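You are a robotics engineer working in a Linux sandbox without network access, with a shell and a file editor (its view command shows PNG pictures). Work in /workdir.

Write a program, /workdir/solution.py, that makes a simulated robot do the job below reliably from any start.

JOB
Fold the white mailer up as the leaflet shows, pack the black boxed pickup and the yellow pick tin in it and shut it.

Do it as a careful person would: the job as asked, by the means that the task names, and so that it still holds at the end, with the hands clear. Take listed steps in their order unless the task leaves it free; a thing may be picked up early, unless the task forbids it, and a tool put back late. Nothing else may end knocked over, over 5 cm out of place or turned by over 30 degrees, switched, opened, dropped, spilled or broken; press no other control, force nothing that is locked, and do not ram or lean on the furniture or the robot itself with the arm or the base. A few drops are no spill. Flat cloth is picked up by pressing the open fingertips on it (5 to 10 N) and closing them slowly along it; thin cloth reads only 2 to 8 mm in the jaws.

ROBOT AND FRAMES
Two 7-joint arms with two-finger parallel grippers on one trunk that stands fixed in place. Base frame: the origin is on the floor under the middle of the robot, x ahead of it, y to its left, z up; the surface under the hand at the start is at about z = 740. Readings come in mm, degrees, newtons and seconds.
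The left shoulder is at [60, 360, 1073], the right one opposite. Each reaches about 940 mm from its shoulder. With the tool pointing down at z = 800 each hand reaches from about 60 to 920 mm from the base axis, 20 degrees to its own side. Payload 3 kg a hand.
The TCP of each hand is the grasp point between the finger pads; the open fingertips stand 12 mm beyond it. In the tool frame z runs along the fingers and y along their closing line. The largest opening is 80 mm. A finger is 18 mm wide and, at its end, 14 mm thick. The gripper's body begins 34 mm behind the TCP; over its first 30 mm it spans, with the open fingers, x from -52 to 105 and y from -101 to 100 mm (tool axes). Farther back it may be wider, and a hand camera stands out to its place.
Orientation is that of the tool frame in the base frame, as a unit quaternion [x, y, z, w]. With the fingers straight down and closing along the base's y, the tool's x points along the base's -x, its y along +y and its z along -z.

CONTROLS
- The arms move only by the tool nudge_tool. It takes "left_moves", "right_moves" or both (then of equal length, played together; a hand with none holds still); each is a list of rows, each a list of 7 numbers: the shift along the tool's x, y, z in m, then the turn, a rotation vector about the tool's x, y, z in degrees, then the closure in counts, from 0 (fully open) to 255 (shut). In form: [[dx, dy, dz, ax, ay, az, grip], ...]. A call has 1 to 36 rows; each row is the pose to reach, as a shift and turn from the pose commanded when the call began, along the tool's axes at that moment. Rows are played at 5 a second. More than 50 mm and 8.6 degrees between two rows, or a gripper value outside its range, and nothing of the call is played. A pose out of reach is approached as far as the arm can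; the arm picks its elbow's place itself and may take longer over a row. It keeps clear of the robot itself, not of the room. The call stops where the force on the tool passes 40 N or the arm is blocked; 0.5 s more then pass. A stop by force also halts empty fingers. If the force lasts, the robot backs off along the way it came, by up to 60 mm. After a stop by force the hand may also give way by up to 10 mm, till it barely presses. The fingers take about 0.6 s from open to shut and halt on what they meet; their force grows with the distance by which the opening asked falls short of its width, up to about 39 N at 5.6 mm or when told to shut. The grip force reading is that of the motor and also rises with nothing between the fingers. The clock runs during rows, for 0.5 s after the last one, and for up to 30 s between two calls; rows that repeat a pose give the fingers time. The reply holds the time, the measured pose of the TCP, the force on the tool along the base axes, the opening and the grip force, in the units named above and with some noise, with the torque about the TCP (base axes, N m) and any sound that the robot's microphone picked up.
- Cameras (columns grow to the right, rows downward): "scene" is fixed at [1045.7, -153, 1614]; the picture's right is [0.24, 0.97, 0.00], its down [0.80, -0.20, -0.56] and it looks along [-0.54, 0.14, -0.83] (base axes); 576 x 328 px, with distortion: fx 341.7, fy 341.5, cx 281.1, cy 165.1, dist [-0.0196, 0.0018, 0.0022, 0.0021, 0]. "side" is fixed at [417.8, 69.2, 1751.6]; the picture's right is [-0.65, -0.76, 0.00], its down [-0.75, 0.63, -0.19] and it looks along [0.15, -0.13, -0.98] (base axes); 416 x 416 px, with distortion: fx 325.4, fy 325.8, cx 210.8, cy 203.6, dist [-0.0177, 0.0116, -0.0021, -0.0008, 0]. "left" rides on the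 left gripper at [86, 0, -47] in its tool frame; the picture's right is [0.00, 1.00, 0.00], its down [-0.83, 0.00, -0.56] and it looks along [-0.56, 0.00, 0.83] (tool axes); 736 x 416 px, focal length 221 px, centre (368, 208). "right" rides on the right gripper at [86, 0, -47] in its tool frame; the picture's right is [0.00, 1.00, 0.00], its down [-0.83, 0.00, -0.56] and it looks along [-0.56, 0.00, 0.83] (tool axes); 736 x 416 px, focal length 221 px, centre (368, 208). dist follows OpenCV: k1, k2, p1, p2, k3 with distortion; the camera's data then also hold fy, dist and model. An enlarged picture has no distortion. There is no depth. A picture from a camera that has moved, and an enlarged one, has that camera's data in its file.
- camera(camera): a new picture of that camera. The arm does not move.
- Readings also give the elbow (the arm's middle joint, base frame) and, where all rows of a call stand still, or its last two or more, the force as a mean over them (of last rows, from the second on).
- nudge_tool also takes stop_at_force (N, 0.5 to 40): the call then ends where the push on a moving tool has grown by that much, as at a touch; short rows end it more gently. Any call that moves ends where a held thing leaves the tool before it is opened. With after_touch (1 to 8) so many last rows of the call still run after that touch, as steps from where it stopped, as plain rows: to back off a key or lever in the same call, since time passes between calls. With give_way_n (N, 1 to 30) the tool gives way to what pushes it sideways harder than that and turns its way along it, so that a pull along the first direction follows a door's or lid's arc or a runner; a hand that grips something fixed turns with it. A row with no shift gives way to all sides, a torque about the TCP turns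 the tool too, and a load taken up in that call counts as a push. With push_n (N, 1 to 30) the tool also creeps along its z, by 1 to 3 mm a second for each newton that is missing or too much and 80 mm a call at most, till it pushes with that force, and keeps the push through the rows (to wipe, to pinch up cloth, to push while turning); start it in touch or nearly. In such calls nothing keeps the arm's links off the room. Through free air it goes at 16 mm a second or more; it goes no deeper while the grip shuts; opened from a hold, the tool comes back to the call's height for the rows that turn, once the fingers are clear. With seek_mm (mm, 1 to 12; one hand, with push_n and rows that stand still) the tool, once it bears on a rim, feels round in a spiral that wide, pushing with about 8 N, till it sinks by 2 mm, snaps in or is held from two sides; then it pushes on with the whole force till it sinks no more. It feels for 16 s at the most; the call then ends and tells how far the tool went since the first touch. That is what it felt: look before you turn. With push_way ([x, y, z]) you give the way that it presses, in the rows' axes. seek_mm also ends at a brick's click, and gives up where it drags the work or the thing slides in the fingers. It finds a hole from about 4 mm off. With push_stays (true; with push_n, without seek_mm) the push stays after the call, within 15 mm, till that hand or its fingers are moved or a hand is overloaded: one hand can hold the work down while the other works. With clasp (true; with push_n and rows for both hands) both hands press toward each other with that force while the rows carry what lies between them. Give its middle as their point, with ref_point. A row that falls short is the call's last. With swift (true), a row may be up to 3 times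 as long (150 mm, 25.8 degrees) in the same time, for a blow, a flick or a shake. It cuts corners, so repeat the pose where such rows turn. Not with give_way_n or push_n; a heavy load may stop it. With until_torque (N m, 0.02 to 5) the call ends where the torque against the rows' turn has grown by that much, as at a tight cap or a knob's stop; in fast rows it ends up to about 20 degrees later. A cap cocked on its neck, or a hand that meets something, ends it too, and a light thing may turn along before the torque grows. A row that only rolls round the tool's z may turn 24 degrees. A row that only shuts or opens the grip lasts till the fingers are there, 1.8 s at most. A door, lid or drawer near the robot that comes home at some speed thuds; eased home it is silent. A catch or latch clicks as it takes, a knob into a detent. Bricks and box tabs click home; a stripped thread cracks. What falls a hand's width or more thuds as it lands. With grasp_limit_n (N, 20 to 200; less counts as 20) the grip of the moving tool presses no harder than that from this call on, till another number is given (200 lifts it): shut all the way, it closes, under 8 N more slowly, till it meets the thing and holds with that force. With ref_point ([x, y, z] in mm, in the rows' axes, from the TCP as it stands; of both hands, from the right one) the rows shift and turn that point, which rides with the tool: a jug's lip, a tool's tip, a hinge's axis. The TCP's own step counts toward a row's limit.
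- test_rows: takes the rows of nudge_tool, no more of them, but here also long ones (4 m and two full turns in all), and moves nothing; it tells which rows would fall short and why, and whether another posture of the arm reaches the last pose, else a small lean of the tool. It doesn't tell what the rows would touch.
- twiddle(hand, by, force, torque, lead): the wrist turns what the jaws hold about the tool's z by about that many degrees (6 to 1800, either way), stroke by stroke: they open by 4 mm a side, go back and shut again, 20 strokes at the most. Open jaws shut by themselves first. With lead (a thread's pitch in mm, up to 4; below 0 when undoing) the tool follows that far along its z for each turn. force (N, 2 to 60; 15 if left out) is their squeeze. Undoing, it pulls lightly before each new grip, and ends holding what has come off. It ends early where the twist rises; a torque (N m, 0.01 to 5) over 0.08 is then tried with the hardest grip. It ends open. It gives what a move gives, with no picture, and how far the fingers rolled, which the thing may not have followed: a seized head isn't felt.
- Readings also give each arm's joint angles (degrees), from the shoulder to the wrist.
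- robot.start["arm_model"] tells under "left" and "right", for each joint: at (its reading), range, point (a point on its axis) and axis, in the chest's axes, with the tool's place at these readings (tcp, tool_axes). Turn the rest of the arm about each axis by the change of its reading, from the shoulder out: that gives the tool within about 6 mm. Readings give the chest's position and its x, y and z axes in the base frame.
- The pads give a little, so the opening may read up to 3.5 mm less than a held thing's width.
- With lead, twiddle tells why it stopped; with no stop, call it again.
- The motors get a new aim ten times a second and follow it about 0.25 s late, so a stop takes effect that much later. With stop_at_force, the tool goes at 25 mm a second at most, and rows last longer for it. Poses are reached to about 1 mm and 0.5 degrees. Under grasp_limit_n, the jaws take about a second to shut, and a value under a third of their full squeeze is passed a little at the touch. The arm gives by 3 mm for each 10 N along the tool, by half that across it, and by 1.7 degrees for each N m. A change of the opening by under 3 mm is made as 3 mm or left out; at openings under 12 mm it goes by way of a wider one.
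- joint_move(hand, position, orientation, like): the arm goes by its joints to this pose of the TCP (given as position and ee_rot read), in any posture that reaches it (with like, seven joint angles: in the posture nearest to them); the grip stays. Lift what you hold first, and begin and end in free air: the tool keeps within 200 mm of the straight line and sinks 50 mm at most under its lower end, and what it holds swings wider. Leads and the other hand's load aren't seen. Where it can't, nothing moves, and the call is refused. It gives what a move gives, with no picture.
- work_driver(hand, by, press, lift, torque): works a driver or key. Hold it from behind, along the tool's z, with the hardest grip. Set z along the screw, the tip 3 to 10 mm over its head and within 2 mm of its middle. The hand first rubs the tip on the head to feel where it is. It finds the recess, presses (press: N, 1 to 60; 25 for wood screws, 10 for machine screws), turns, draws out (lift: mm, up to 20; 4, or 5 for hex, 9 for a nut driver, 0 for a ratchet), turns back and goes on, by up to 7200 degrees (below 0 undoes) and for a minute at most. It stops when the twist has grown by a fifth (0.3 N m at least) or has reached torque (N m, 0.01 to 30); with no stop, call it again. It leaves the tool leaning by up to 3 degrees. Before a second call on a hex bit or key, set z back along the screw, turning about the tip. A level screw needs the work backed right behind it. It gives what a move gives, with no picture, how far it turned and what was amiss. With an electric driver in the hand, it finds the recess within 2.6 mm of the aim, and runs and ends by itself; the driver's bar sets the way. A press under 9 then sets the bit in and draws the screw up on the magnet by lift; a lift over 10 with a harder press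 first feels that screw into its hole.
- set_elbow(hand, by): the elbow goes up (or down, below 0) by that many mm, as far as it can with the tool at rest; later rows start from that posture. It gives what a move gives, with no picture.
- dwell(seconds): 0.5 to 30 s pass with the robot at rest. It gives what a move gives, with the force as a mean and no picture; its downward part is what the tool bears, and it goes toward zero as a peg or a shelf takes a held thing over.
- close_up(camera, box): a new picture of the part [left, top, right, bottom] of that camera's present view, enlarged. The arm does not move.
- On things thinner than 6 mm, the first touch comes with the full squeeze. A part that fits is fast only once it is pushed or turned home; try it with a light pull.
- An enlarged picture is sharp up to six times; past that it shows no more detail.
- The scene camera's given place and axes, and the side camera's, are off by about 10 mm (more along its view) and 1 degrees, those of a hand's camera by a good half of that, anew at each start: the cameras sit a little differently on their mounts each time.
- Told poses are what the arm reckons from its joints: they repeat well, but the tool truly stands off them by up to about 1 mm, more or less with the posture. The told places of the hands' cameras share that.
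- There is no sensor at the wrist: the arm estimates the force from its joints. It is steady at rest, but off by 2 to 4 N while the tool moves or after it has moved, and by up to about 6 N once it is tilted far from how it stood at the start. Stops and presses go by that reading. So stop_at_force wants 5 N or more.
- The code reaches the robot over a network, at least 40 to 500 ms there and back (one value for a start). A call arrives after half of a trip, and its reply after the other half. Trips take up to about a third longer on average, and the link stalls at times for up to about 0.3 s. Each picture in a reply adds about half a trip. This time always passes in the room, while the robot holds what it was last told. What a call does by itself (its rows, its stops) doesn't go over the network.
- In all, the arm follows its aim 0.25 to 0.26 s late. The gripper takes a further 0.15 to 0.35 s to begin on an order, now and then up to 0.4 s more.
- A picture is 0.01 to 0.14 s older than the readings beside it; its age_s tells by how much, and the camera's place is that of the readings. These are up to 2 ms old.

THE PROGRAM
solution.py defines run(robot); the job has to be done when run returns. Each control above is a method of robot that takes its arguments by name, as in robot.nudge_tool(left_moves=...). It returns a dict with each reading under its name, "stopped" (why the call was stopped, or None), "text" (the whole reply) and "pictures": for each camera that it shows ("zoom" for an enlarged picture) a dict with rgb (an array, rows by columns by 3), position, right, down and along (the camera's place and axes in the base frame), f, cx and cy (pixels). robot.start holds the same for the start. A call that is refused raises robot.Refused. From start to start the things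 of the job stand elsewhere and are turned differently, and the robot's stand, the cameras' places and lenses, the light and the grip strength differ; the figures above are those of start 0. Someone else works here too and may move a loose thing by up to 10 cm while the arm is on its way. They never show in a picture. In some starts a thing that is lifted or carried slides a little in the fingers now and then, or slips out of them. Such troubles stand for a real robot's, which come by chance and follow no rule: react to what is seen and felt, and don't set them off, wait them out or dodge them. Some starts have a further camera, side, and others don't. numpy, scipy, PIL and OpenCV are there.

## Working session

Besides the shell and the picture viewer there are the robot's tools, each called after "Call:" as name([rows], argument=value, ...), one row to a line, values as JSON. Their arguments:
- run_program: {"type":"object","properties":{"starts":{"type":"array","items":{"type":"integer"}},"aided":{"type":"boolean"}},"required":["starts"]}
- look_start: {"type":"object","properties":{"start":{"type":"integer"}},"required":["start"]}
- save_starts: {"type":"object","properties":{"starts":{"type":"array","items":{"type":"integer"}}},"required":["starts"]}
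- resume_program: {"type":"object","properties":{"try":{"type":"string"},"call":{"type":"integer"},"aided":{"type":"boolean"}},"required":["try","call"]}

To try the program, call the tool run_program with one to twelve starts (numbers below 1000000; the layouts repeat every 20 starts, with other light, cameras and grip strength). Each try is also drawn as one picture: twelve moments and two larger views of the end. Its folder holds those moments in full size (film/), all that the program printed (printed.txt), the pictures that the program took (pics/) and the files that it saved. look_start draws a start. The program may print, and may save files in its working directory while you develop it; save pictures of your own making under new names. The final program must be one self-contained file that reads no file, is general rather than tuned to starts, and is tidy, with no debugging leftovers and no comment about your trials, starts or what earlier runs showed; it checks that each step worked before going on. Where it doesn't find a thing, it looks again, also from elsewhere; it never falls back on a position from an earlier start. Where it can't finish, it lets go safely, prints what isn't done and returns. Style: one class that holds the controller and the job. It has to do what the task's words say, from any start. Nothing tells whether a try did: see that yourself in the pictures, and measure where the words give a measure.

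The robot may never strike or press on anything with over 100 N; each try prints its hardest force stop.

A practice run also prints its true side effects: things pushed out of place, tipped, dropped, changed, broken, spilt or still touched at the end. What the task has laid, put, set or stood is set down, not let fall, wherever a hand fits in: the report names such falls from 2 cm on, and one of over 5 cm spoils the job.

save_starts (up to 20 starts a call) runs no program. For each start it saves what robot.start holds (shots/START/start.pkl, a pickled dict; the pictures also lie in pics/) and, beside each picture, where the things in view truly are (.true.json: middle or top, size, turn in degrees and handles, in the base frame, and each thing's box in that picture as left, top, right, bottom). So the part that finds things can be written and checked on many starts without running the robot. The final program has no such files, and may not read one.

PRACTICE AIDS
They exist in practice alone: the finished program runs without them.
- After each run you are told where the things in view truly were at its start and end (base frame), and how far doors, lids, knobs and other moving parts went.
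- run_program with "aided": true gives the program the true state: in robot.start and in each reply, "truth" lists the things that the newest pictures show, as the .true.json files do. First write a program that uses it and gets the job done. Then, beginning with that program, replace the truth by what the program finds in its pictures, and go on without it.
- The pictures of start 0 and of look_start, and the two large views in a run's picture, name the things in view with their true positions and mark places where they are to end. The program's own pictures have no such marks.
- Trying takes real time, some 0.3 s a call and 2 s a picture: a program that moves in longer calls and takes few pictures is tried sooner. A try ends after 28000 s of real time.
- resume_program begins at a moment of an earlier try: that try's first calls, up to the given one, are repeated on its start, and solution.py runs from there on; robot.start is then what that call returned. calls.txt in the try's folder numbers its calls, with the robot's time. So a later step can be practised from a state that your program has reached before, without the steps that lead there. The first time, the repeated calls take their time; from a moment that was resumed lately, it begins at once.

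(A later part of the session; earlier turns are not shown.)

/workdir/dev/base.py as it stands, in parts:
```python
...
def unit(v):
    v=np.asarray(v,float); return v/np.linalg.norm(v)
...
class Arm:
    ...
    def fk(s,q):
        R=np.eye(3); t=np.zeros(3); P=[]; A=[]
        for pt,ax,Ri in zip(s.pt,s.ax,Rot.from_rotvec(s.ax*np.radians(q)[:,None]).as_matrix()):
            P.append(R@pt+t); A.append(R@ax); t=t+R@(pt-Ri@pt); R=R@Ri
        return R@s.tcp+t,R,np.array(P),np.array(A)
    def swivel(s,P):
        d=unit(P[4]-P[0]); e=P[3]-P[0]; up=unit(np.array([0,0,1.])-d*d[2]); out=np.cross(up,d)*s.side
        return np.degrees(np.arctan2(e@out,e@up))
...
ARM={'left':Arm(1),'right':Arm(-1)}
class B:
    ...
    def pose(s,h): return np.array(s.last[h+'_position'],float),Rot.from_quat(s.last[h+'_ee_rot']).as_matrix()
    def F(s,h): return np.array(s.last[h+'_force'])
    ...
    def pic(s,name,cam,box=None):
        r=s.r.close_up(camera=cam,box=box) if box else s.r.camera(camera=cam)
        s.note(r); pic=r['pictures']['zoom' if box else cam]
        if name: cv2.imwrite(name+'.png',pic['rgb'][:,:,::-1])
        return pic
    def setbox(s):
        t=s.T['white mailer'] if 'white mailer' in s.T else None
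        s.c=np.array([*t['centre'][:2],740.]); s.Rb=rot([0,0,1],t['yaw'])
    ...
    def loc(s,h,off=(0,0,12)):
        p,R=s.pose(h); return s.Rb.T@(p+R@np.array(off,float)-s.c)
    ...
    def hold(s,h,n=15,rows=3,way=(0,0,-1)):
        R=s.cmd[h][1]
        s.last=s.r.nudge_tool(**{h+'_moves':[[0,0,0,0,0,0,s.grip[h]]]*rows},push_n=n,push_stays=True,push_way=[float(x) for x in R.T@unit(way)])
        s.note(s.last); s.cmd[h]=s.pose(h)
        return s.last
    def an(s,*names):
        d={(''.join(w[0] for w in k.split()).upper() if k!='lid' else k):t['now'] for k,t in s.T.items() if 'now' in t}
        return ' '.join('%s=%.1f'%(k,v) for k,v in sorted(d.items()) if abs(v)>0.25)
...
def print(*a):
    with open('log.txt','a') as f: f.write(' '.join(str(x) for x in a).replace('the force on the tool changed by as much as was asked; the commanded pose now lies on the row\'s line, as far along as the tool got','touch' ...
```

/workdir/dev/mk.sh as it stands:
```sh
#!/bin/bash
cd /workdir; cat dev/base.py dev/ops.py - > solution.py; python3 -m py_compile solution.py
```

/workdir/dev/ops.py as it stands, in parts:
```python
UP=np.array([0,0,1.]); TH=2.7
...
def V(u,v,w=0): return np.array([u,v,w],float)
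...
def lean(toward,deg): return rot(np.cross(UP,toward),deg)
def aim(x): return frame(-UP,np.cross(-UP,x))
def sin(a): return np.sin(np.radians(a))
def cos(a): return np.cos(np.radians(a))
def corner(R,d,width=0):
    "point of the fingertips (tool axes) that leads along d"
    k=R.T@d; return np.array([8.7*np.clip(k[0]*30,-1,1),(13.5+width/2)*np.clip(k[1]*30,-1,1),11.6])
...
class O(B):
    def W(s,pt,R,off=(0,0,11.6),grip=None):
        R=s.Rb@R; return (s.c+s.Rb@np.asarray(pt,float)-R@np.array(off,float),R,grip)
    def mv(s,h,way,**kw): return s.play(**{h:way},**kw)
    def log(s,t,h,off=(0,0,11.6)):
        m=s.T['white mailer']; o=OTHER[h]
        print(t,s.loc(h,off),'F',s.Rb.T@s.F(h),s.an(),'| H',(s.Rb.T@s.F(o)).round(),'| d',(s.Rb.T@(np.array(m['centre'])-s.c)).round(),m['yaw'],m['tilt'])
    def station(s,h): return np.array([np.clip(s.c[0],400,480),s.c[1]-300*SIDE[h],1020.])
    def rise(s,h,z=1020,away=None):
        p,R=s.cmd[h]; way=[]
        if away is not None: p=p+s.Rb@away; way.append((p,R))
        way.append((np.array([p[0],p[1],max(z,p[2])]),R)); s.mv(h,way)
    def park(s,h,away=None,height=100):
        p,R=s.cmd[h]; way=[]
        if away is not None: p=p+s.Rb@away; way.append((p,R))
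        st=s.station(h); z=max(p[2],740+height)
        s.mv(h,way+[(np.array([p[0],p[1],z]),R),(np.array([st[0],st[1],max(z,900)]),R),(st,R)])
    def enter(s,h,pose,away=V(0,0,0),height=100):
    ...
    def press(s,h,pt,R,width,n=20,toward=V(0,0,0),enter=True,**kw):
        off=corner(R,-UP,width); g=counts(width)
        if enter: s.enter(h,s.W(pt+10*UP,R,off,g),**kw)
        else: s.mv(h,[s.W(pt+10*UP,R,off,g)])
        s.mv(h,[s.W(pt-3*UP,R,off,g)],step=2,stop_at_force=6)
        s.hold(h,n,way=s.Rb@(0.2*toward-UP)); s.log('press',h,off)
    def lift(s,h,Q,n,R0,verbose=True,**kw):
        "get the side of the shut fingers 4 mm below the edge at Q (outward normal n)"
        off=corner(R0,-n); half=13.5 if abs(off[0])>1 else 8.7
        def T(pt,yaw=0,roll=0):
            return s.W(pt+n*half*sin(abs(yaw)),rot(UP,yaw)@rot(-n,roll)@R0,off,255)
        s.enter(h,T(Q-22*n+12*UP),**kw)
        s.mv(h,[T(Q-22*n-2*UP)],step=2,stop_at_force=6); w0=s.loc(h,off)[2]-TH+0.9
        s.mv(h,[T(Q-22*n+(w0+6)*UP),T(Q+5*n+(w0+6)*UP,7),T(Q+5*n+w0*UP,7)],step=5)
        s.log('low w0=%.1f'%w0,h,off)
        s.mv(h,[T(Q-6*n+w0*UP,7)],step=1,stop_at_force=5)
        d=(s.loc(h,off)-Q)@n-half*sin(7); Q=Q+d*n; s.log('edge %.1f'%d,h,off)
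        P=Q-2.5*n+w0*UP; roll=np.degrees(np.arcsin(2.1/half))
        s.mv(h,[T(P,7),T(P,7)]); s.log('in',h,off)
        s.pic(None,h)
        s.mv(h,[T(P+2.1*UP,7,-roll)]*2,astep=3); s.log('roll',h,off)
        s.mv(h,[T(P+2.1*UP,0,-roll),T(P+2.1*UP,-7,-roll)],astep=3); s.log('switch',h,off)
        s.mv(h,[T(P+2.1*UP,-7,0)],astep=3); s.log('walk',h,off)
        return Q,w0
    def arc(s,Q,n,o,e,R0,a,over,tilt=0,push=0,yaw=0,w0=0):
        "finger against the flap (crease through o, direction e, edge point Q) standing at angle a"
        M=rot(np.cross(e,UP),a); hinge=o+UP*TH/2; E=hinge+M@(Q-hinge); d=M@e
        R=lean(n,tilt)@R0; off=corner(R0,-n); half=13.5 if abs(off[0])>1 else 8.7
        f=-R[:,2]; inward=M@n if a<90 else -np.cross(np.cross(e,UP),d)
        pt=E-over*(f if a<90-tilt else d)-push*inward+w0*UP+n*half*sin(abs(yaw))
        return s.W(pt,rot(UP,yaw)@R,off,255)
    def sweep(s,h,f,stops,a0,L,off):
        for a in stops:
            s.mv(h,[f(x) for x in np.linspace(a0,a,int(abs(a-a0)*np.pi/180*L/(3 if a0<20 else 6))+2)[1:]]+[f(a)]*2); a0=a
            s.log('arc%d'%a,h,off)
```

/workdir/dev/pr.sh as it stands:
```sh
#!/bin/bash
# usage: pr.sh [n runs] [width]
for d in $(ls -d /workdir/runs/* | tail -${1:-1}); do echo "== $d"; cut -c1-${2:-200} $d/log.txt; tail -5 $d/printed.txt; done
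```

```bash
cd /workdir; grep -n -i "press\|hold(" runs/037_start6/solution.py runs/036_start1/solution.py runs/033_start1/solution.py runs/026_start1/solution.py runs/024_start1/solution.py| grep -v "def " | cut -c1-220; head -12 runs/037_start6/log.txt | cut -c1-200; grep -B3 -A1 "passed its" runs/026_start1/log.txt runs/024_start1/log.txt -h | cut -c1-200
```

```text
runs/037_start6/solution.py:3:np.set_printoptions(precision=1,suppress=True,linewidth=160)
runs/037_start6/solution.py:147:    b.hold('left',18,way=b.Rb@[0.2,0,-0.97])
runs/037_start6/solution.py:167:            b.hold('right',15); b.last=robot.dwell(seconds=1 if n<2 else 20); b.note(b.last)
runs/036_start1/solution.py:3:np.set_printoptions(precision=1,suppress=True,linewidth=160)
runs/036_start1/solution.py:147:    b.hold('left',18,way=b.Rb@[0.2,0,-0.97])
runs/036_start1/solution.py:167:            b.hold('right',12); b.last=robot.dwell(seconds=5); b.note(b.last); log('pressed')
runs/033_start1/solution.py:3:np.set_printoptions(precision=1,suppress=True,linewidth=160)
runs/033_start1/solution.py:115:    b.hold('left',20,way=b.Rb@[0,-0.25,-0.97])
runs/026_start1/solution.py:3:np.set_printoptions(precision=1,suppress=True,linewidth=160)
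runs/026_start1/solution.py:110:    b.hold('left',20,way=b.Rb@[0.2,0,-0.97])
runs/024_start1/solution.py:3:np.set_printoptions(precision=1,suppress=True,linewidth=160)
runs/024_start1/solution.py:109:    b.hold('left',15,way=b.Rb@[0,-0.25,-0.97])
[ 26.3  20.2  23.2 153.6   0.7 -11.1 -23.7] sw=8 [-33.7  13.7  44.5 156.2 -35.1  16.7 -65.9] sw=10
STOP stopped in row 7 (right hand): touch
w0 -0.40996202903706924
STOP stopped in row 6 (left hand): touch
unroll [136.5 -79.2   1.6] [ 8.9 -1.4  0. ] RFE=6.6 | L [-8.2 -4.3 16.6] [446.0, -60.0, 742.0]
fold [ 72.8 -78.9  38. ] [ 0.1 -0.3  0.4] RFE=113.7 | L [-3.6 -2.6 17.9] [447.0, -61.0, 742.0]
free [139.6 -79.1  20.2] [-0.9  0.1  0.6] RFE=59.1 | L [-3.7 -2.8 18.5] [447.0, -61.0, 742.0]
fold [ 59.  -78.6   5.7] [ 0.5 -0.8  9.7] RFE=172.0 | L [-3.4 -2.6 17.9] [447.0, -61.0, 742.0]
free [139.7 -78.8   4.9] [-0.6 -0.6 -1.8] RFE=89.9 | L [-4.  -2.7 18.4] [447.0, -61.0, 742.0]
fold [ 58.3 -79.    5.6] [-1.5 -4.7 14.5] RFE=172.0 | L [-3.  -2.3 17.7] [447.0, -61.0, 742.0]
free [140.6 -78.7  15.7] [-0.2 -1.  -0.1] RFE=103.7 | L [-2.9 -2.5 17.6] [447.0, -61.0, 742.0]
fold [ 59.9 -77.9   5.7] [ 0.8 -2.6  5.5] RFE=172.0 | L [ 1.8 -1.1  2.8] [446.0, -62.0, 742.0]
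4 [212.1   0.6   3.5] [12.1  2.  -1.4] ROW=1.4 edge 3.0
6 [211.9   0.8   5.7] [12.1  1.8 -1.1] ROW=2.2 edge 4.9
8 [211.7   0.6   7.7] [11.8  1.7 -0.4] RIW=0.5 ROW=2.7 RWT=0.9 edge 7.3
STOP stopped in row 3 (left hand): the force on the tool passed its limit at 47 N (the readings are from after the stop); the commanded pose is now the measured one
10 [211.6   0.5   9.7] [ 0.8  0.3 -0.6] RIW=1.3 ROW=0.7 RWT=1.2 edge 4.1
--
arc12 [  34.4 -110.2    6.6] [ 3.1 -4.7 -1.3] FW=5.1 | L [34.9 46.3  3.4] [-3.4  3.3 15.2] [409.0, 94.0, 742.0]
arc16 [  34.2 -109.4   10.7] [ 4.8 -7.8 -1.6] FW=8.4 | L [34.9 46.3  3.4] [-3.6  3.7 15.4] [409.0, 94.0, 742.0]
arc20 [  34.1 -108.9   14.6] [ 3.9 -7.7 -1.4] BW=0.5 FW=11.1 | L [34.7 46.4  3.4] [-3.5  3.8 15.4] [409.0, 94.0, 742.0]
STOP stopped in row 2 (left hand): the force on the tool passed its limit at 40 N (the readings are from after the stop); the commanded pose is now the measured one
arc25 [  33.9 -108.7   15.2] [ 1.2 -0.4 -0.2] FW=0.4 | L [34.6 43.9  3.6] [-0.2 -1.9  0.3] [408.0, 94.0, 741.0]
```

```bash
cd /workdir; cat > dev/glitch.py <<'EOF'
import mujoco, numpy as np
from scipy.spatial.transform import Rotation as Rot
m=mujoco.MjModel.from_xml_string('''<mujoco><worldbody>
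<body name="c"><freejoint/><geom type="box" size="0.037 0.029 0.00135"/></body>
<body name="f"><freejoint/><geom type="box" size="0.00675 0.0087 0.011"/></body></worldbody></mujoco>''')
d=mujoco.MjData(m); rng=np.random.default_rng(0)
S=np.array([[a,b,c] for a in(-1,1) for b in(-1,1) for c in(-1,1)])
def sat(pa,Ra,ha,pb,Rb,hb):
    ax=[*Ra.T,*Rb.T]+[np.cross(a,b) for a in Ra.T for b in Rb.T]
    ax=[a/np.linalg.norm(a) for a in ax if np.linalg.norm(a)>1e-9]
    return max(abs(a@(pb-pa))-np.abs(a@Ra)@ha-np.abs(a@Rb)@hb for a in ax)
hc=m.geom_size[0]; hf=m.geom_size[1]; bad=[];N=0
for i in range(6000):
    th=rng.uniform(0,15); yaw=rng.uniform(-12,12); roll=rng.uniform(-14,14); pit=rng.uniform(-2,2); over=rng.uniform(.5,5)*1e-3; pen=rng.uniform(.02,.3)*1e-3
    Rc=Rot.from_euler('x',-th,degrees=True); Rf=Rot.from_euler('zyx',[yaw,roll,pit],degrees=True)
    pc=Rc.apply([0,.029,0]); pf=np.array([0.005,-.02,.011+.00135-over])
    lo,hi=-.02,0
    for k in range(14):
        pf[1]=(lo+hi)/2
        if sat(pc,Rc.as_matrix(),hc,pf,Rf.as_matrix(),hf)>-pen: lo=pf[1]
        else: hi=pf[1]
    s=sat(pc,Rc.as_matrix(),hc,pf,Rf.as_matrix(),hf)
    if abs(s+pen)>2e-5: continue
    d.qpos[:]=[*pc,*Rc.as_quat(scalar_first=True),*pf,*Rf.as_quat(scalar_first=True)]
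    mujoco.mj_forward(m,d); N+=1
    dist=min([c.dist for c in d.contact],default=0)
    if dist<-pen*1.5-1e-4 or d.ncon==0: bad.append((th,yaw,roll,pit,over*1e3,pen*1e3,dist*1e3,d.ncon))
np.set_printoptions(precision=2,suppress=True,linewidth=200)
print(mujoco.__version__,N,len(bad)); print(np.array(bad[:25]))
EOF
python3 dev/glitch.py
```

```text
3.10.0 6000 0
[]
```

```bash
cd /workdir; sh dev/mk.sh <<'EOF'
def run(robot):
    b=O(robot); b.setbox()
    for h in H: b.rise(h); b.park(h)
    h='right'; n=V(0,-1); R0=aim(n); off=corner(R0,-n)
    first=True
    b.enter(h,b.W(V(27,-122,12),R0,off,255))
    for ln in (0,17):
      R=lean(V(0,1),ln)@aim(V(0,1))
      for N,tw,stay in((10,0,1),(18,0,1),(18,.35,1),(15,0,0)):
        b.pic(None,'scene'); b.setbox(); oh=corner(R,-UP,80); pt=V(-18,20,TH)
        if first: b.enter('left',b.W(pt+10*UP,R,oh,0)); first=False
        else: b.mv('left',[b.W(pt+10*UP,R,oh,0)])
        b.mv('left',[b.W(pt+2*UP,R,oh,0)]*3); f0=b.F('left'); p0=b.loc('left',oh)
        b.mv('left',[b.W(pt-3*UP,R,oh,0)],step=2,stop_at_force=6)
        if stay: b.hold('left',N,way=b.Rb@V(0,-tw,-1))
        else: b.mv('left',[(b.cmd['left'][0]-3.2*UP,None)]*3)
        HF=lambda:b.Rb.T@(b.F('left')-f0)
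        print('--',ln,N,tw,stay,'H',HF(),b.loc('left',oh)-p0)
        b.mv(h,[b.W(V(27,-120,5),R0,off,255),b.W(V(27,-116,1.2),R0,off,255)]+[b.W(V(27,-116,1.2),R0,off,255)]*2,step=4); f1=b.F(h)
        for d in(3,5,8):
            r=b.mv(h,[b.W(V(27,-112.5+d,1.2),R0,off,255)]*3,step=2)
            print('  d',d,'L',b.Rb.T@(b.F(h)-f1),'%.1f'%(b.loc(h,off)[1]+112.5),'H',HF(),b.loc('left',oh)-p0,b.an())
            if r['stopped']: break
        b.mv(h,[b.W(V(27,-122,1.2),R0,off,255),b.W(V(27,-125,10),R0,off,255)],step=4)
        b.mv('left',[b.W(pt+10*UP,R,oh,0)],step=4)
EOF
```

```text
(no output)
```

Call:
run_program(starts=[1], aided=true)

```text
start 1: the program ran to its end; ended at 137 s after 93 calls; force stops 2, the hardest at 40 N; side effects: none; picture: runs/044_start1/film.png
truly, at the start (base frame, mm): white mailer middle [405.0, 94.0, 741.0], turned -86.0 degrees; black boxed pickup middle [483.0, 349.0, 749.0], turned -71.0 degrees; white mailer inside top [409.0, 94.0, 743.0], turned -86.0 degrees; yellow pick tin middle [458.0, -303.0, 748.0], turned -120.0 degrees; white mailer right back ear middle [494.0, -9.0, 741.0], turned to 0.0 degrees (shut 90.0, open 0.0); white mailer left inner wall middle [393.0, 276.0, 741.0], turned to 0.0 degrees (shut 90.0, open 0.0); white mailer right lid wing middle [577.0, 6.0, 741.0], turned to 0.0 degrees (shut 90.0, open 0.0); white mailer left back ear middle [480.0, 207.0, 741.0], turned to 0.0 degrees (shut 90.0, open 0.0); white mailer right inner wall middle [417.0, -89.0, 741.0], turned to 0.0 degrees (shut 90.0, open 0.0); white mailer left wall top middle [395.0, 244.0, 741.0], turned to 0.0 degrees (shut 90.0, open 0.0); white mailer right wall top middle [415.0, -57.0, 741.0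], turned to 0.0 degrees (shut 90.0, open 0.0); white mailer left outer wall middle [397.0, 211.0, 741.0], turned to -0.0 degrees (shut 90.0, open 0.0); white mailer right outer wall middle [413.0, -24.0, 741.0], turned to -0.0 degrees (shut 90.0, open 0.0); white mailer left lid wing middle [564.0, 203.0, 741.0], turned to 0.0 degrees (shut 90.0, open 0.0); white mailer back wall middle [488.0, 99.0, 741.0], turned to -0.0 degrees (shut 90.0, open 0.0); white mailer left front ear middle [316.0, 196.0, 741.0], turned to -0.0 degrees (shut 90.0, open 0.0)
truly, at the end (base frame, mm): white mailer middle [431.0, 96.0, 742.0], turned -81.0 degrees; black boxed pickup middle [483.0, 349.0, 749.0], turned -71.0 degrees; white mailer inside top [435.0, 96.0, 743.0], turned -81.0 degrees; yellow pick tin middle [458.0, -303.0, 748.0], turned -120.0 degrees; white mailer front wall middle [349.0, 83.0, 742.0], turned to 0.0 degrees (shut 90.0, open 0.0); white mailer back wall middle [514.0, 109.0, 741.0], turned to 0.0 degrees (shut 90.0, open 0.0); white mailer right front ear middle [367.0, -24.0, 742.0], turned to 0.0 degrees (shut 90.0, open 0.0); white mailer left outer wall middle [413.0, 212.0, 742.0], turned to 0.0 degrees (shut 90.0, open 0.0); white mailer left back ear middle [495.0, 216.0, 742.0], turned to 0.0 degrees (shut 90.0, open 0.0); white mailer left front ear middle [333.0, 190.0, 742.0], turned to 0.0 degrees (shut 90.0, open 0.0); white mailer left wall top middle [408.0, 245.0, 742.0], turned to -0.0 degrees (shut 90.0, open 0.0); white mailer right outer wall middle [449.0, -21.0, 742.0], turned to 0.0 degrees (shut 90.0, open 0.0); white mailer right back ear middle [529.0, 1.0, 742.0], turned to 0.0 degrees (shut 90.0, open 0.0); white mailer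 lid middle [595.0, 121.0, 742.0], turned to 0.0 degrees (shut 90.0, open 0.0); white mailer left inner wall middle [403.0, 277.0, 742.0], turned to -0.0 degrees (shut 90.0, open 0.0); white mailer right wall top middle [454.0, -53.0, 742.0], turned to -0.0 degrees (shut 90.0, open 0.0)
truly, parts that move: white mailer right back ear turns from 90 (shut) to 0 (open) degrees: 0 at the start, 0 to 0 on the way, 0 at the end; white mailer left inner wall turns from 90 (shut) to 0 (open) degrees: 0 at the start, 0 to 0 on the way, -0 at the end; white mailer right lid wing turns from 90 (shut) to 0 (open) degrees: 0 at the start, 0 to 0 on the way, 0 at the end; white mailer left back ear turns from 90 (shut) to 0 (open) degrees: 0 at the start, 0 to 0 on the way, 0 at the end; white mailer right inner wall turns from 90 (shut) to 0 (open) degrees: 0 at the start, 0 to 0 on the way, 0 at the end; white mailer left wall top turns from 90 (shut) to 0 (open) degrees: 0 at the start, 0 to 0 on the way, -0 at the end; white mailer right wall top turns from 90 (shut) to 0 (open) degrees: 0 at the start, 0 to 0 on the way, -0 at the end; white mailer left outer wall turns from 90 (shut) to 0 (open) degrees: -0 at the start, -0 to -0 on the way, 0 at the end
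```

```bash
cd /workdir; sh dev/pr.sh 1 150
```

```text
== /workdir/runs/044_start1
at right [ 76.3 -40.6 -50.6 151.4 -34.9  62.   47.8] sw=34 -> [103.2  32.1 -33.  137.1  49.3  22.5  23.3] sw=-17
at left [  38.3  -43.8  -43.3  156.6  -32.5   62.5 -155.5] sw=33 -> [ 135.1  -63.4 -112.9  138.8  -87.9   55.5  -88.1] sw=58
-- 0 10 0 1 H [-2.2 -0.8 10.9] [-0.4  0.  -0.7]
  d 3 L [-1.2 -4.1  1.2] 0.9 H [-0.4  1.  10.1] [ 0.   0.7 -0.5] 
  d 5 L [-2.4 -4.1  1.2] 3.0 H [0.8 0.9 8.8] [ 0.2  1.  -0.5] 
  d 8 L [-1.8 -6.9  1.2] 4.8 H [1.6 2.1 8.1] [ 0.2  1.6 -0.6] 
-- 0 18 0 1 H [-3.5 -0.4  3.8] [ 0.4  0.2 -0.1]
  d 3 L [ 1.3 -7.3  1.2] 0.4 H [-1.1  1.5  4. ] [ 1.1  1.  -0. ] 
  d 5 L [ 2.  -8.4  1.3] 1.4 H [-1.5  2.7  5.6] [1.1 1.5 0. ] 
  d 8 L [  4.1 -15.4   3.5] 2.3 H [-1.   4.3  5.4] [ 1.   1.9 -0.2] 
-- 0 18 0.35 1 H [-1.6  5.7  4.5] [-0.1  0.1  0. ]
  d 3 L [ 1.1 -7.2  1.9] -0.6 H [-1.6  5.8  4.1] [-0.  -0.1  0. ] 
  d 5 L [  2.7 -12.7   3.4] -0.4 H [-1.4  6.1  4. ] [0.  0.1 0. ] 
  d 8 L [  3.7 -15.3   4.5] 1.1 H [0.2 7.9 3.1] [-0.1  0.6  0. ] 
-- 0 15 0 0 H [ 4.9  2.1 -5.2] [0.6 0.4 0.1]
  d 3 L [ 0.7 -3.4 -0.6] 1.0 H [ 4.3  3.7 -4.3] [0.3 0.8 0.1] 
  d 5 L [ 0.6 -5.  -0.2] 2.9 H [ 3.   4.9 -3.8] [ 0.   1.5 -0.2] 
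  d 8 L [ 0.4 -6.4  0.8] 5.3 H [ 3.3  6.1 -4.7] [-0.1  2.3 -0.1] 
-- 17 10 0 1 H [-2.2 -2.1  9.6] [ 0.6  0.2 -0.4]
  d 3 L [ 0.4 -3.7  1. ] 1.6 H [-1.4 -1.  10.1] [ 0.8  1.1 -0.5] 
  d 5 L [ 0.8 -5.3  1.6] 2.2 H [-1.7 -0.8 10.3] [ 0.8  1.6 -0.5] 
  d 8 L [ 1.6 -6.7  1.7] 5.0 H [-2.6  1.4 11.9] [ 0.5  2.6 -0.6] 
-- 17 18 0 1 H [-1.1 -0.9  8.7] [-0.1  0.  -0.2]
  d 3 L [-0.3 -4.8 -0.4] 0.6 H [0.6 2.  7.7] [ 0.3  1.5 -0.2] 
STOP stopped in row 3 (left hand): the force on the tool passed its limit at 40 N (the readings are from after the stop); the commanded pose is now th
  d 5 L [-0.5  0.7 -0.7] 2.1 H [ 1.7  3.1 -9.5] [-0.   2.3  0.3] 
-- 17 18 0.35 1 H [-3.4  0.9 18.9] [ 0.  -0.3 -1.3]
  d 3 L [ 0.4 -7.5  1.4] -0.3 H [-3.1  1.4 18.4] [ 0.1 -0.2 -1.3] 
STOP stopped in row 3 (left hand): the force on the tool passed its limit at 40 N (the readings are from after the stop); the commanded pose is now th
  d 5 L [-0.2 -0.6 -0.6] 1.0 H [ 0.4 -2.3  2.9] [ 0.2  0.1 -0.9] 
-- 17 15 0 0 H [-2.8 -1.3  8.2] [ 0.4  0.3 -1.5]
  d 3 L [ 0.4 -3.4 -0.1] 1.8 H [-2.1  1.1  6.7] [ 0.6  1.4 -1.6] 
  d 5 L [ 1.4 -6.  -0.2] 3.3 H [-2.   2.1  6.3] [ 0.7  1.9 -1.6] 
  d 8 L [ 0.7 -6.2  0.2] 5.4 H [-1.6  2.   5.9] [ 0.3  2.  -1.4] 
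```

```bash
cd /workdir
python3 - <<'EOF'
s=open('dev/ops.py').read()
s=s.replace("    def lift(s,h","""    def let(s,h,up=14):
        p,R=s.cmd[h]; s.mv(h,[(p+up*UP,R)]*3,step=5); s.cmd[h]=s.pose(h)
    def lift(s,h""")
open('dev/ops.py','w').write(s)
EOF
sh dev/mk.sh <<'EOF'
def run(robot):
    b=O(robot); b.setbox(); I=np.interp
    for h in H: b.rise(h); b.park(h)
    RH=aim(V(0,1))
    b.press('left',V(-18,-10,TH),RH,80,n=18,toward=V(0,-1))
    h='right'; n=V(0,-1); o=V(0,-54); R0=aim(n); off=corner(R0,-n)
    Q,w0=b.lift(h,V(27,-112.5),n,R0)
    f=lambda a:b.arc(Q,n,o,n,R0,a,I(a,[30,70],[4.2,11]),I(a,[6,15],[0,12]),I(a,[20,50],[2.5,2]),I(a,[6,15],[-7,0]),I(a,[20,60],[w0,1]))
    b.sweep(h,f,[12,18,30,45,62],6,58,off)
    f=lambda a:b.arc(Q,n,o,n,R0,a,I(a,[20,70,110,165],[11,14,14,18]),I(a,[100,140],[0,18]),I(a,[15,40],[-4,2]),0,1)
    b.sweep(h,f,[18],62,58,off)
    b.let('left'); b.press('left',V(-18,38,TH),RH,80,n=18,toward=V(0,-1),enter=False)
    b.sweep(h,f,[45,60,75,90,120,150,165,172,176],18,58,off)
    b.sweep(h,f,[150,120,100,70],176,58,off)
    b.park(h,away=V(0,-10)); b.pic('scene','scene'); b.log('end',h)
    b.let('left'); b.park('left')
    b.press('left',V(-18,8,TH),aim(V(0,-1)),80,n=18,toward=V(0,1))
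    n=unit(V(17,49)); o=V(0,54); R0=aim(-n); off=corner(R0,-n)
    Q,w0=b.lift(h,V(97,203.2),n,R0,height=130)
    f=lambda a:b.arc(Q,n,o,V(0,1),R0,a,I(a,[30,70],[4.2,13]),0,I(a,[15,40],[2.5,1]),I(a,[2.3,6],[-7,0]),w0)
    b.sweep(h,f,[3.5,5,8,15,30,45,55],2.3,150,off)
    g=lambda a:b.arc(Q,n,o,V(0,1),R0,a,10,0,-I(a,[15,55],[8,0]),0,w0)
    b.sweep(h,g,[15],55,150,off)
    b.park(h,away=V(25,10),height=140); b.pic('scene2','scene'); b.log('end',h)
EOF
```

```text
(no output)
```

Call:
run_program(starts=[1], aided=true)

```text
start 1: the program crashed; ended at 20 s after 9 calls; force stops 0; side effects: mailer is still touched; picture: runs/045_start1/film.png
truly, at the start (base frame, mm): white mailer middle [405.0, 94.0, 741.0], turned -86.0 degrees; black boxed pickup middle [483.0, 349.0, 749.0], turned -71.0 degrees; white mailer inside top [409.0, 94.0, 743.0], turned -86.0 degrees; yellow pick tin middle [458.0, -303.0, 748.0], turned -120.0 degrees; white mailer right back ear middle [494.0, -9.0, 741.0], turned to 0.0 degrees (shut 90.0, open 0.0); white mailer left inner wall middle [393.0, 276.0, 741.0], turned to 0.0 degrees (shut 90.0, open 0.0); white mailer right lid wing middle [577.0, 6.0, 741.0], turned to 0.0 degrees (shut 90.0, open 0.0); white mailer left back ear middle [480.0, 207.0, 741.0], turned to 0.0 degrees (shut 90.0, open 0.0); white mailer right inner wall middle [417.0, -89.0, 741.0], turned to 0.0 degrees (shut 90.0, open 0.0); white mailer left wall top middle [395.0, 244.0, 741.0], turned to 0.0 degrees (shut 90.0, open 0.0); white mailer right wall top middle [415.0, -57.0, 741.0], turned to 0.0 degrees (shut 90.0, open 0.0); white mailer left outer wall middle [397.0, 211.0, 741.0], turned to -0.0 degrees (shut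 90.0, open 0.0); white mailer right outer wall middle [413.0, -24.0, 741.0], turned to -0.0 degrees (shut 90.0, open 0.0); white mailer left lid wing middle [564.0, 203.0, 741.0], turned to 0.0 degrees (shut 90.0, open 0.0); white mailer back wall middle [488.0, 99.0, 741.0], turned to -0.0 degrees (shut 90.0, open 0.0); white mailer left front ear middle [316.0, 196.0, 741.0], turned to -0.0 degrees (shut 90.0, open 0.0)
truly, at the end (base frame, mm): white mailer middle [405.0, 93.0, 741.0], turned -86.0 degrees; black boxed pickup middle [483.0, 349.0, 749.0], turned -71.0 degrees; white mailer inside top [409.0, 94.0, 743.0], turned -86.0 degrees; yellow pick tin middle [458.0, -303.0, 748.0], turned -120.0 degrees; white mailer front wall middle [322.0, 88.0, 742.0], turned to 0.0 degrees (shut 90.0, open 0.0); white mailer back wall middle [488.0, 99.0, 741.0], turned to -0.0 degrees (shut 90.0, open 0.0); white mailer left outer wall middle [397.0, 211.0, 742.0], turned to 0.0 degrees (shut 90.0, open 0.0); white mailer left front ear middle [316.0, 196.0, 742.0], turned to 0.0 degrees (shut 90.0, open 0.0); white mailer left back ear middle [480.0, 207.0, 742.0], turned to 0.0 degrees (shut 90.0, open 0.0); white mailer left wall top middle [395.0, 244.0, 742.0], turned to -0.0 degrees (shut 90.0, open 0.0); white mailer right outer wall middle [413.0, -24.0, 741.0], turned to 0.0 degrees (shut 90.0, open 0.0); white mailer right front ear middle [330.0, -20.0, 742.0], turned to 0.0 degrees (shut 90.0, open 0.0); white mailer right back ear middle [494.0, -9.0, 742.0], turned to 0.0 degrees (shut 90.0, open 0.0); white mailer left inner wall middle [393.0, 276.0, 742.0], turned to -0.0 degrees (shut 90.0, open 0.0); white mailer right wall top middle [415.0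, -57.0, 742.0], turned to -0.0 degrees (shut 90.0, open 0.0); white mailer lid middle [570.0, 105.0, 741.0], turned to 0.0 degrees (shut 90.0, open 0.0)
truly, parts that move: white mailer right back ear turns from 90 (shut) to 0 (open) degrees: 0 at the start, 0 to 0 on the way, 0 at the end; white mailer left inner wall turns from 90 (shut) to 0 (open) degrees: 0 at the start, 0 to 0 on the way, -0 at the end; white mailer right lid wing turns from 90 (shut) to 0 (open) degrees: 0 at the start, 0 to 0 on the way, 0 at the end; white mailer left back ear turns from 90 (shut) to 0 (open) degrees: 0 at the start, 0 to 0 on the way, 0 at the end; white mailer right inner wall turns from 90 (shut) to 0 (open) degrees: 0 at the start, 0 to 0 on the way, 0 at the end; white mailer left wall top turns from 90 (shut) to 0 (open) degrees: 0 at the start, 0 to 0 on the way, -0 at the end; white mailer right wall top turns from 90 (shut) to 0 (open) degrees: 0 at the start, 0 to 0 on the way, -0 at the end; white mailer left outer wall turns from 90 (shut) to 0 (open) degrees: -0 at the start, -0 to -0 on the way, 0 at the end
Traceback (most recent call last):
  File "solution.py", line 242, in run
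    Q,w0=b.lift(h,V(27,-112.5),n,R0)
         ~~~~~~^^^^^^^^^^^^^^^^^^^^^
  File "solution.py", line 212, in lift
    s.enter(h,T(Q-22*n+12*UP),**kw)
    ~~~~~~~^^^^^^^^^^^^^^^^^^^^^^^^
  File "solution.py", line 197, in enter
    s.mv(h,[(out,R,g),(top,R,g),(low,R,g),(p,R,g)])
    ~~~~^^^^^^^^^^^^^^^^^^^^^^^^^^^^^^^^^^^^^^^^^^^
  File "solution.py", line 175, in mv
    def mv(s,h,way,**kw): return s.play(**{h:way},**kw)
                                 ~~~~~~^^^^^^^^^^^^^^^^
  File "solution.py", line 99, in play
    if g<-3: raise RuntimeError('hands would collide')
             ^^^^^^^^^^^^^^^^^^^^^^^^^^^^^^^^^^^^^^^^^
RuntimeError: hands would collide
```

```bash
cd /workdir; sh dev/pr.sh 1 150
```

```text
== /workdir/runs/045_start1
at left [  38.   -43.7  -42.9  156.7  -32.3   62.3 -155.6] sw=33 -> [  66.5   23.8  -21.4  147.9   40.6   12.8 -169. ] sw=-9
press [-18.1 -10.1   3. ] F [-6.1 -1.5 20.6]  | H [ 1.  1. -1.] | d [ 1. -0.  1.] -86.0 0
GAP -5
                                 ~~~~~~^^^^^^^^^^^^^^^^
  File "solution.py", line 99, in play
    if g<-3: raise RuntimeError('hands would collide')
             ^^^^^^^^^^^^^^^^^^^^^^^^^^^^^^^^^^^^^^^^^
RuntimeError: hands would collide
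```

```bash
cd /workdir; cat > dev/nulls.py <<'EOF'
import sys; sys.path.insert(0,'dev')
exec(open('dev/base.py').read().split('class B')[0])
cases=[('left',[38,-43.7,-42.9,156.7,-32.3,62.3,-155.6],[66.5,23.8,-21.4,147.9,40.6,12.8,-169.]),
('left',[-121.4,42.4,121.2,144.5,-30.5,81.6,-152.5],[-25.4,40.3,50.1,136.1,-37.5,39.,-120.6]),
('right',[66.6,-34.5,-41.7,152.1,-26.6,58.,41.2],[86.2,29.7,-21.6,135.7,33.2,19.4,31.6]),
('right',[76.3,-40.6,-50.6,151.4,-34.9,62.,47.8],[103.2,32.1,-33.,137.1,49.3,22.5,23.3]),
('left',[-125.6,42.6,126.1,147.8,-34.1,77.9,29.8],[-27.4,32.8,47.2,142.1,-41.6,35.2,60.6])]
def track(a,q,way,k=0,qh=None):
    q=np.array(q,float)
    for p1 in way:
        p0,R0,_,_=a.fk(q)
        for f in np.linspace(0,1,30)[1:]:
          for it in range(2):
            p,R,P,A=a.fk(q); J=np.vstack([np.cross(A,p-P).T/1000,A.T*0.3])
            e=np.r_[(p0+(p1-p0)*f-p)/1000,0.3*Rot.from_matrix(R0@R.T).as_rotvec()]
            Jp=J.T@np.linalg.inv(J@J.T+1e-5*np.eye(6)); dq=Jp@e
            if k: dq+=k*(np.eye(7)-Jp@J)@np.radians(qh-q)
            q=q+np.degrees(dq)
    return q
for h,q0,q1 in cases:
    a=ARM[h]; p0=a.fk(np.array(q0))[0]; p1=a.fk(np.array(q1))[0]
    way=[np.array([p0[0],p0[1],900]),np.array([p1[0],p1[1],852]),p1]
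    q=track(a,q0,way); print(h,q,round(a.swivel(a.fk(q)[2])),'real',np.array(q1),round(a.swivel(a.fk(np.array(q1))[2])))
EOF
python3 dev/nulls.py
```

```text
left [  64.8   23.5  -20.1  148.1   38.5   12.3 -167.6] -8 real [  66.5   23.8  -21.4  147.9   40.6   12.8 -169. ] -9
left [ -25.1   40.1   49.9  136.2  -37.2   38.8 -120.7] 30 real [ -25.4   40.3   50.1  136.1  -37.5   39.  -120.6] 31
right [ 86.8  29.8 -22.1 135.6  33.6  19.5  31.4] -11 real [ 86.2  29.7 -21.6 135.7  33.2  19.4  31.6] -11
right [103.6  32.2 -33.3 137.1  49.2  22.5  23.7] -18 real [103.2  32.1 -33.  137.1  49.3  22.5  23.3] -17
left [-26.8  32.4  46.7 142.2 -41.2  34.9  60.3] 24 real [-27.4  32.8  47.2 142.1 -41.6  35.2  60.6] 24
```

```bash
cd /workdir
python3 - <<'EOF'
import json,glob,numpy as np
for s in range(20):
    T={}
    for f in glob.glob(f'shots/{s}/pics/*.true.json'):
        for t in json.load(open(f))['things']: T[t['name']]=t
    m=T['white mailer']; c=np.array(m['centre'][:2]); a=np.radians(m['yaw']); R=np.array([[np.cos(a),np.sin(a)],[-np.sin(a),np.cos(a)]])
    out=f"{s} c{c.astype(int).tolist()} yaw{m['yaw']:.0f}"
    for k,t in T.items():
        if 'mailer' in k: continue
        p=R@(np.array(t.get('centre',t.get('top'))[:2])-c); out+=f" | {k.split()[-1]} {p.round().astype(int).tolist()} {((t['yaw']-m['yaw']+90)%180-90):.0f}"+(f" {t['size']}" if k.split()[-1] not in('pickup','tin') else '')
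    print(out)
EOF
```

```text
0 c[512, 15] yaw-53 | pickup [-165, 243] 75 | tin [341, -138] -1
1 c[405, 94] yaw-86 | pickup [-249, 96] 15 | tin [400, 25] -34
2 c[485, -51] yaw-118 | pickup [-301, -139] 29 | tin [262, 166] 29
3 c[376, -20] yaw-103 | pickup [-273, 0] 54 | tin [344, 146] 16Traceback (most recent call last):
  File "<stdin>", line 10, in <module>
KeyError: 'yaw'
```

```bash
cd /workdir; cat summ.py | head -30; python3 - <<'EOF'
import json,glob,numpy as np
for s in range(20):
    T={}
    for f in glob.glob(f'shots/{s}/pics/*.true.json'):
        for t in json.load(open(f))['things']: T[t['name']]=t
    m=T['white mailer']; c=np.array(m['centre'][:2]); a=np.radians(m['yaw']); R=np.array([[np.cos(a),np.sin(a)],[-np.sin(a),np.cos(a)]])
    out=f"{s} c{c.astype(int).tolist()} yaw{m['yaw']:.0f}"
    for k,t in T.items():
        if 'mailer' in k: continue
        p=R@(np.array(t.get('centre',t.get('top'))[:2])-c); out+=f" | {k.split()[-1]} {p.round().astype(int).tolist()} {((t.get('yaw',0)-m['yaw']+90)%180-90):.0f}"+(f" {t.get('size')}" if k.split()[-1] not in('pickup','tin') else '')
    print(out)
EOF
```

```text
import json,pickle,glob
for s in range(20):
    T={}
    for f in glob.glob(f'shots/{s}/pics/*.true.json'):
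        for t in json.load(open(f))['things']: T[t['name']]=t
    d=pickle.load(open(f'shots/{s}/start.pkl','rb'))
    print(s,list(d['pictures']),d['left_position'],d['right_position'],d['chest position'])
    for n,t in T.items():
        if 'moves' not in t and 'inside' not in n: print('    ',n,t.get('centre',t.get('top')),t.get('size'),t.get('yaw'), t if 'size' not in t else '')
0 c[512, 15] yaw-53 | pickup [-165, 243] 75 | tin [341, -138] -1
1 c[405, 94] yaw-86 | pickup [-249, 96] 15 | tin [400, 25] -34
2 c[485, -51] yaw-118 | pickup [-301, -139] 29 | tin [262, 166] 29
3 c[376, -20] yaw-103 | pickup [-273, 0] 54 | tin [344, 146] 16
4 c[379, 7] yaw-36 | pickup [-224, 262] 46 | tin [206, -229] -86 | t-shirt [602, 0] 36 None
5 c[566, 23] yaw-38 | pickup [-180, 254] -60 | tin [217, -278] -36
6 c[446, -60] yaw-70 | pickup [-367, 196] 52 | tin [282, -80] -30
7 c[429, -197] yaw-81 | pickup [-405, 98] 48 | tin [283, 26] -24
8 c[393, -78] yaw-94 | pickup [-297, 53] -81 | tin [361, 130] 26
9 c[553, 79] yaw-104 | pickup [-302, 14] -40 | tin [351, 181] 29
10 c[365, -65] yaw-88 | pickup [-326, 47] 12 | tin [311, 15] -6
11 c[396, -25] yaw-103 | pickup [-291, -11] 19 | tin [359, 88] 25
12 c[326, -136] yaw-96 | pickup [-306, 91] 84 | tin [356, 141] -21
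13 c[387, -48] yaw-63 | pickup [-274, 215] -70 | tin [248, -107] -21 | napkin [-118, 672] 63 None
14 c[383, -221] yaw-79 | pickup [-331, 96] 40 | tin [295, -41] -24
15 c[457, 7] yaw-136 | pickup [-198, -213] 48 | tin [224, 244] 40
16 c[385, -114] yaw-100 | pickup [-292, 20] 16 | tin [302, 100] 2
17 c[438, 10] yaw-70 | pickup [-195, 148] -40 | tin [390, -56] -10
18 c[327, -69] yaw-102 | pickup [-339, -34] 79 | tin [297, 138] -7 | napkin [-488, 464] -78 None
19 c[363, -113] yaw-58 | pickup [-245, 163] -61 | tin [262, -169] -28
```

```bash
cd /workdir; cat dev/cam.py; python3 - <<'EOF'
import pickle,cv2,numpy as np
ims=[]
for s in (0,4,5,15,10,19,2,12,14):
    d=pickle.load(open(f'shots/{s}/start.pkl','rb')); im=cv2.resize(d['pictures']['scene']['rgb'][:,:,::-1],(576,328)).copy()
    cv2.putText(im,str(s),(5,22),0,0.8,(0,0,255),2); ims.append(im)
cv2.imwrite('/tmp/m.png',np.vstack([np.hstack(ims[i:i+3]) for i in(0,3,6)]))
EOF
```

```text
import numpy as np,cv2
def proj(pic,X):
    d=X-pic['position']; z=d@pic['along']; z=np.where(z>1,z,np.nan)
    x=(d@pic['right'])/z; y=(d@pic['down'])/z
    if 'dist' in pic:
        k1,k2,p1,p2,k3=pic['dist']; r=np.minimum(x*x+y*y,4); g=1+k1*r+k2*r*r+k3*r**3
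        x,y=x*g+2*p1*x*y+p2*(r+2*x*x),y*g+p1*(r+2*y*y)+2*p2*x*y
    return np.stack([pic['cx']+pic['f']*x,pic['cy']+pic.get('fy',pic['f'])*y],-1)
def plan(pic,X):
    q=np.nan_to_num(proj(pic,X),nan=-10).astype(np.float32)
    return cv2.remap(pic['rgb'],q[...,0]-.5,q[...,1]-.5,cv2.INTER_LINEAR)
```

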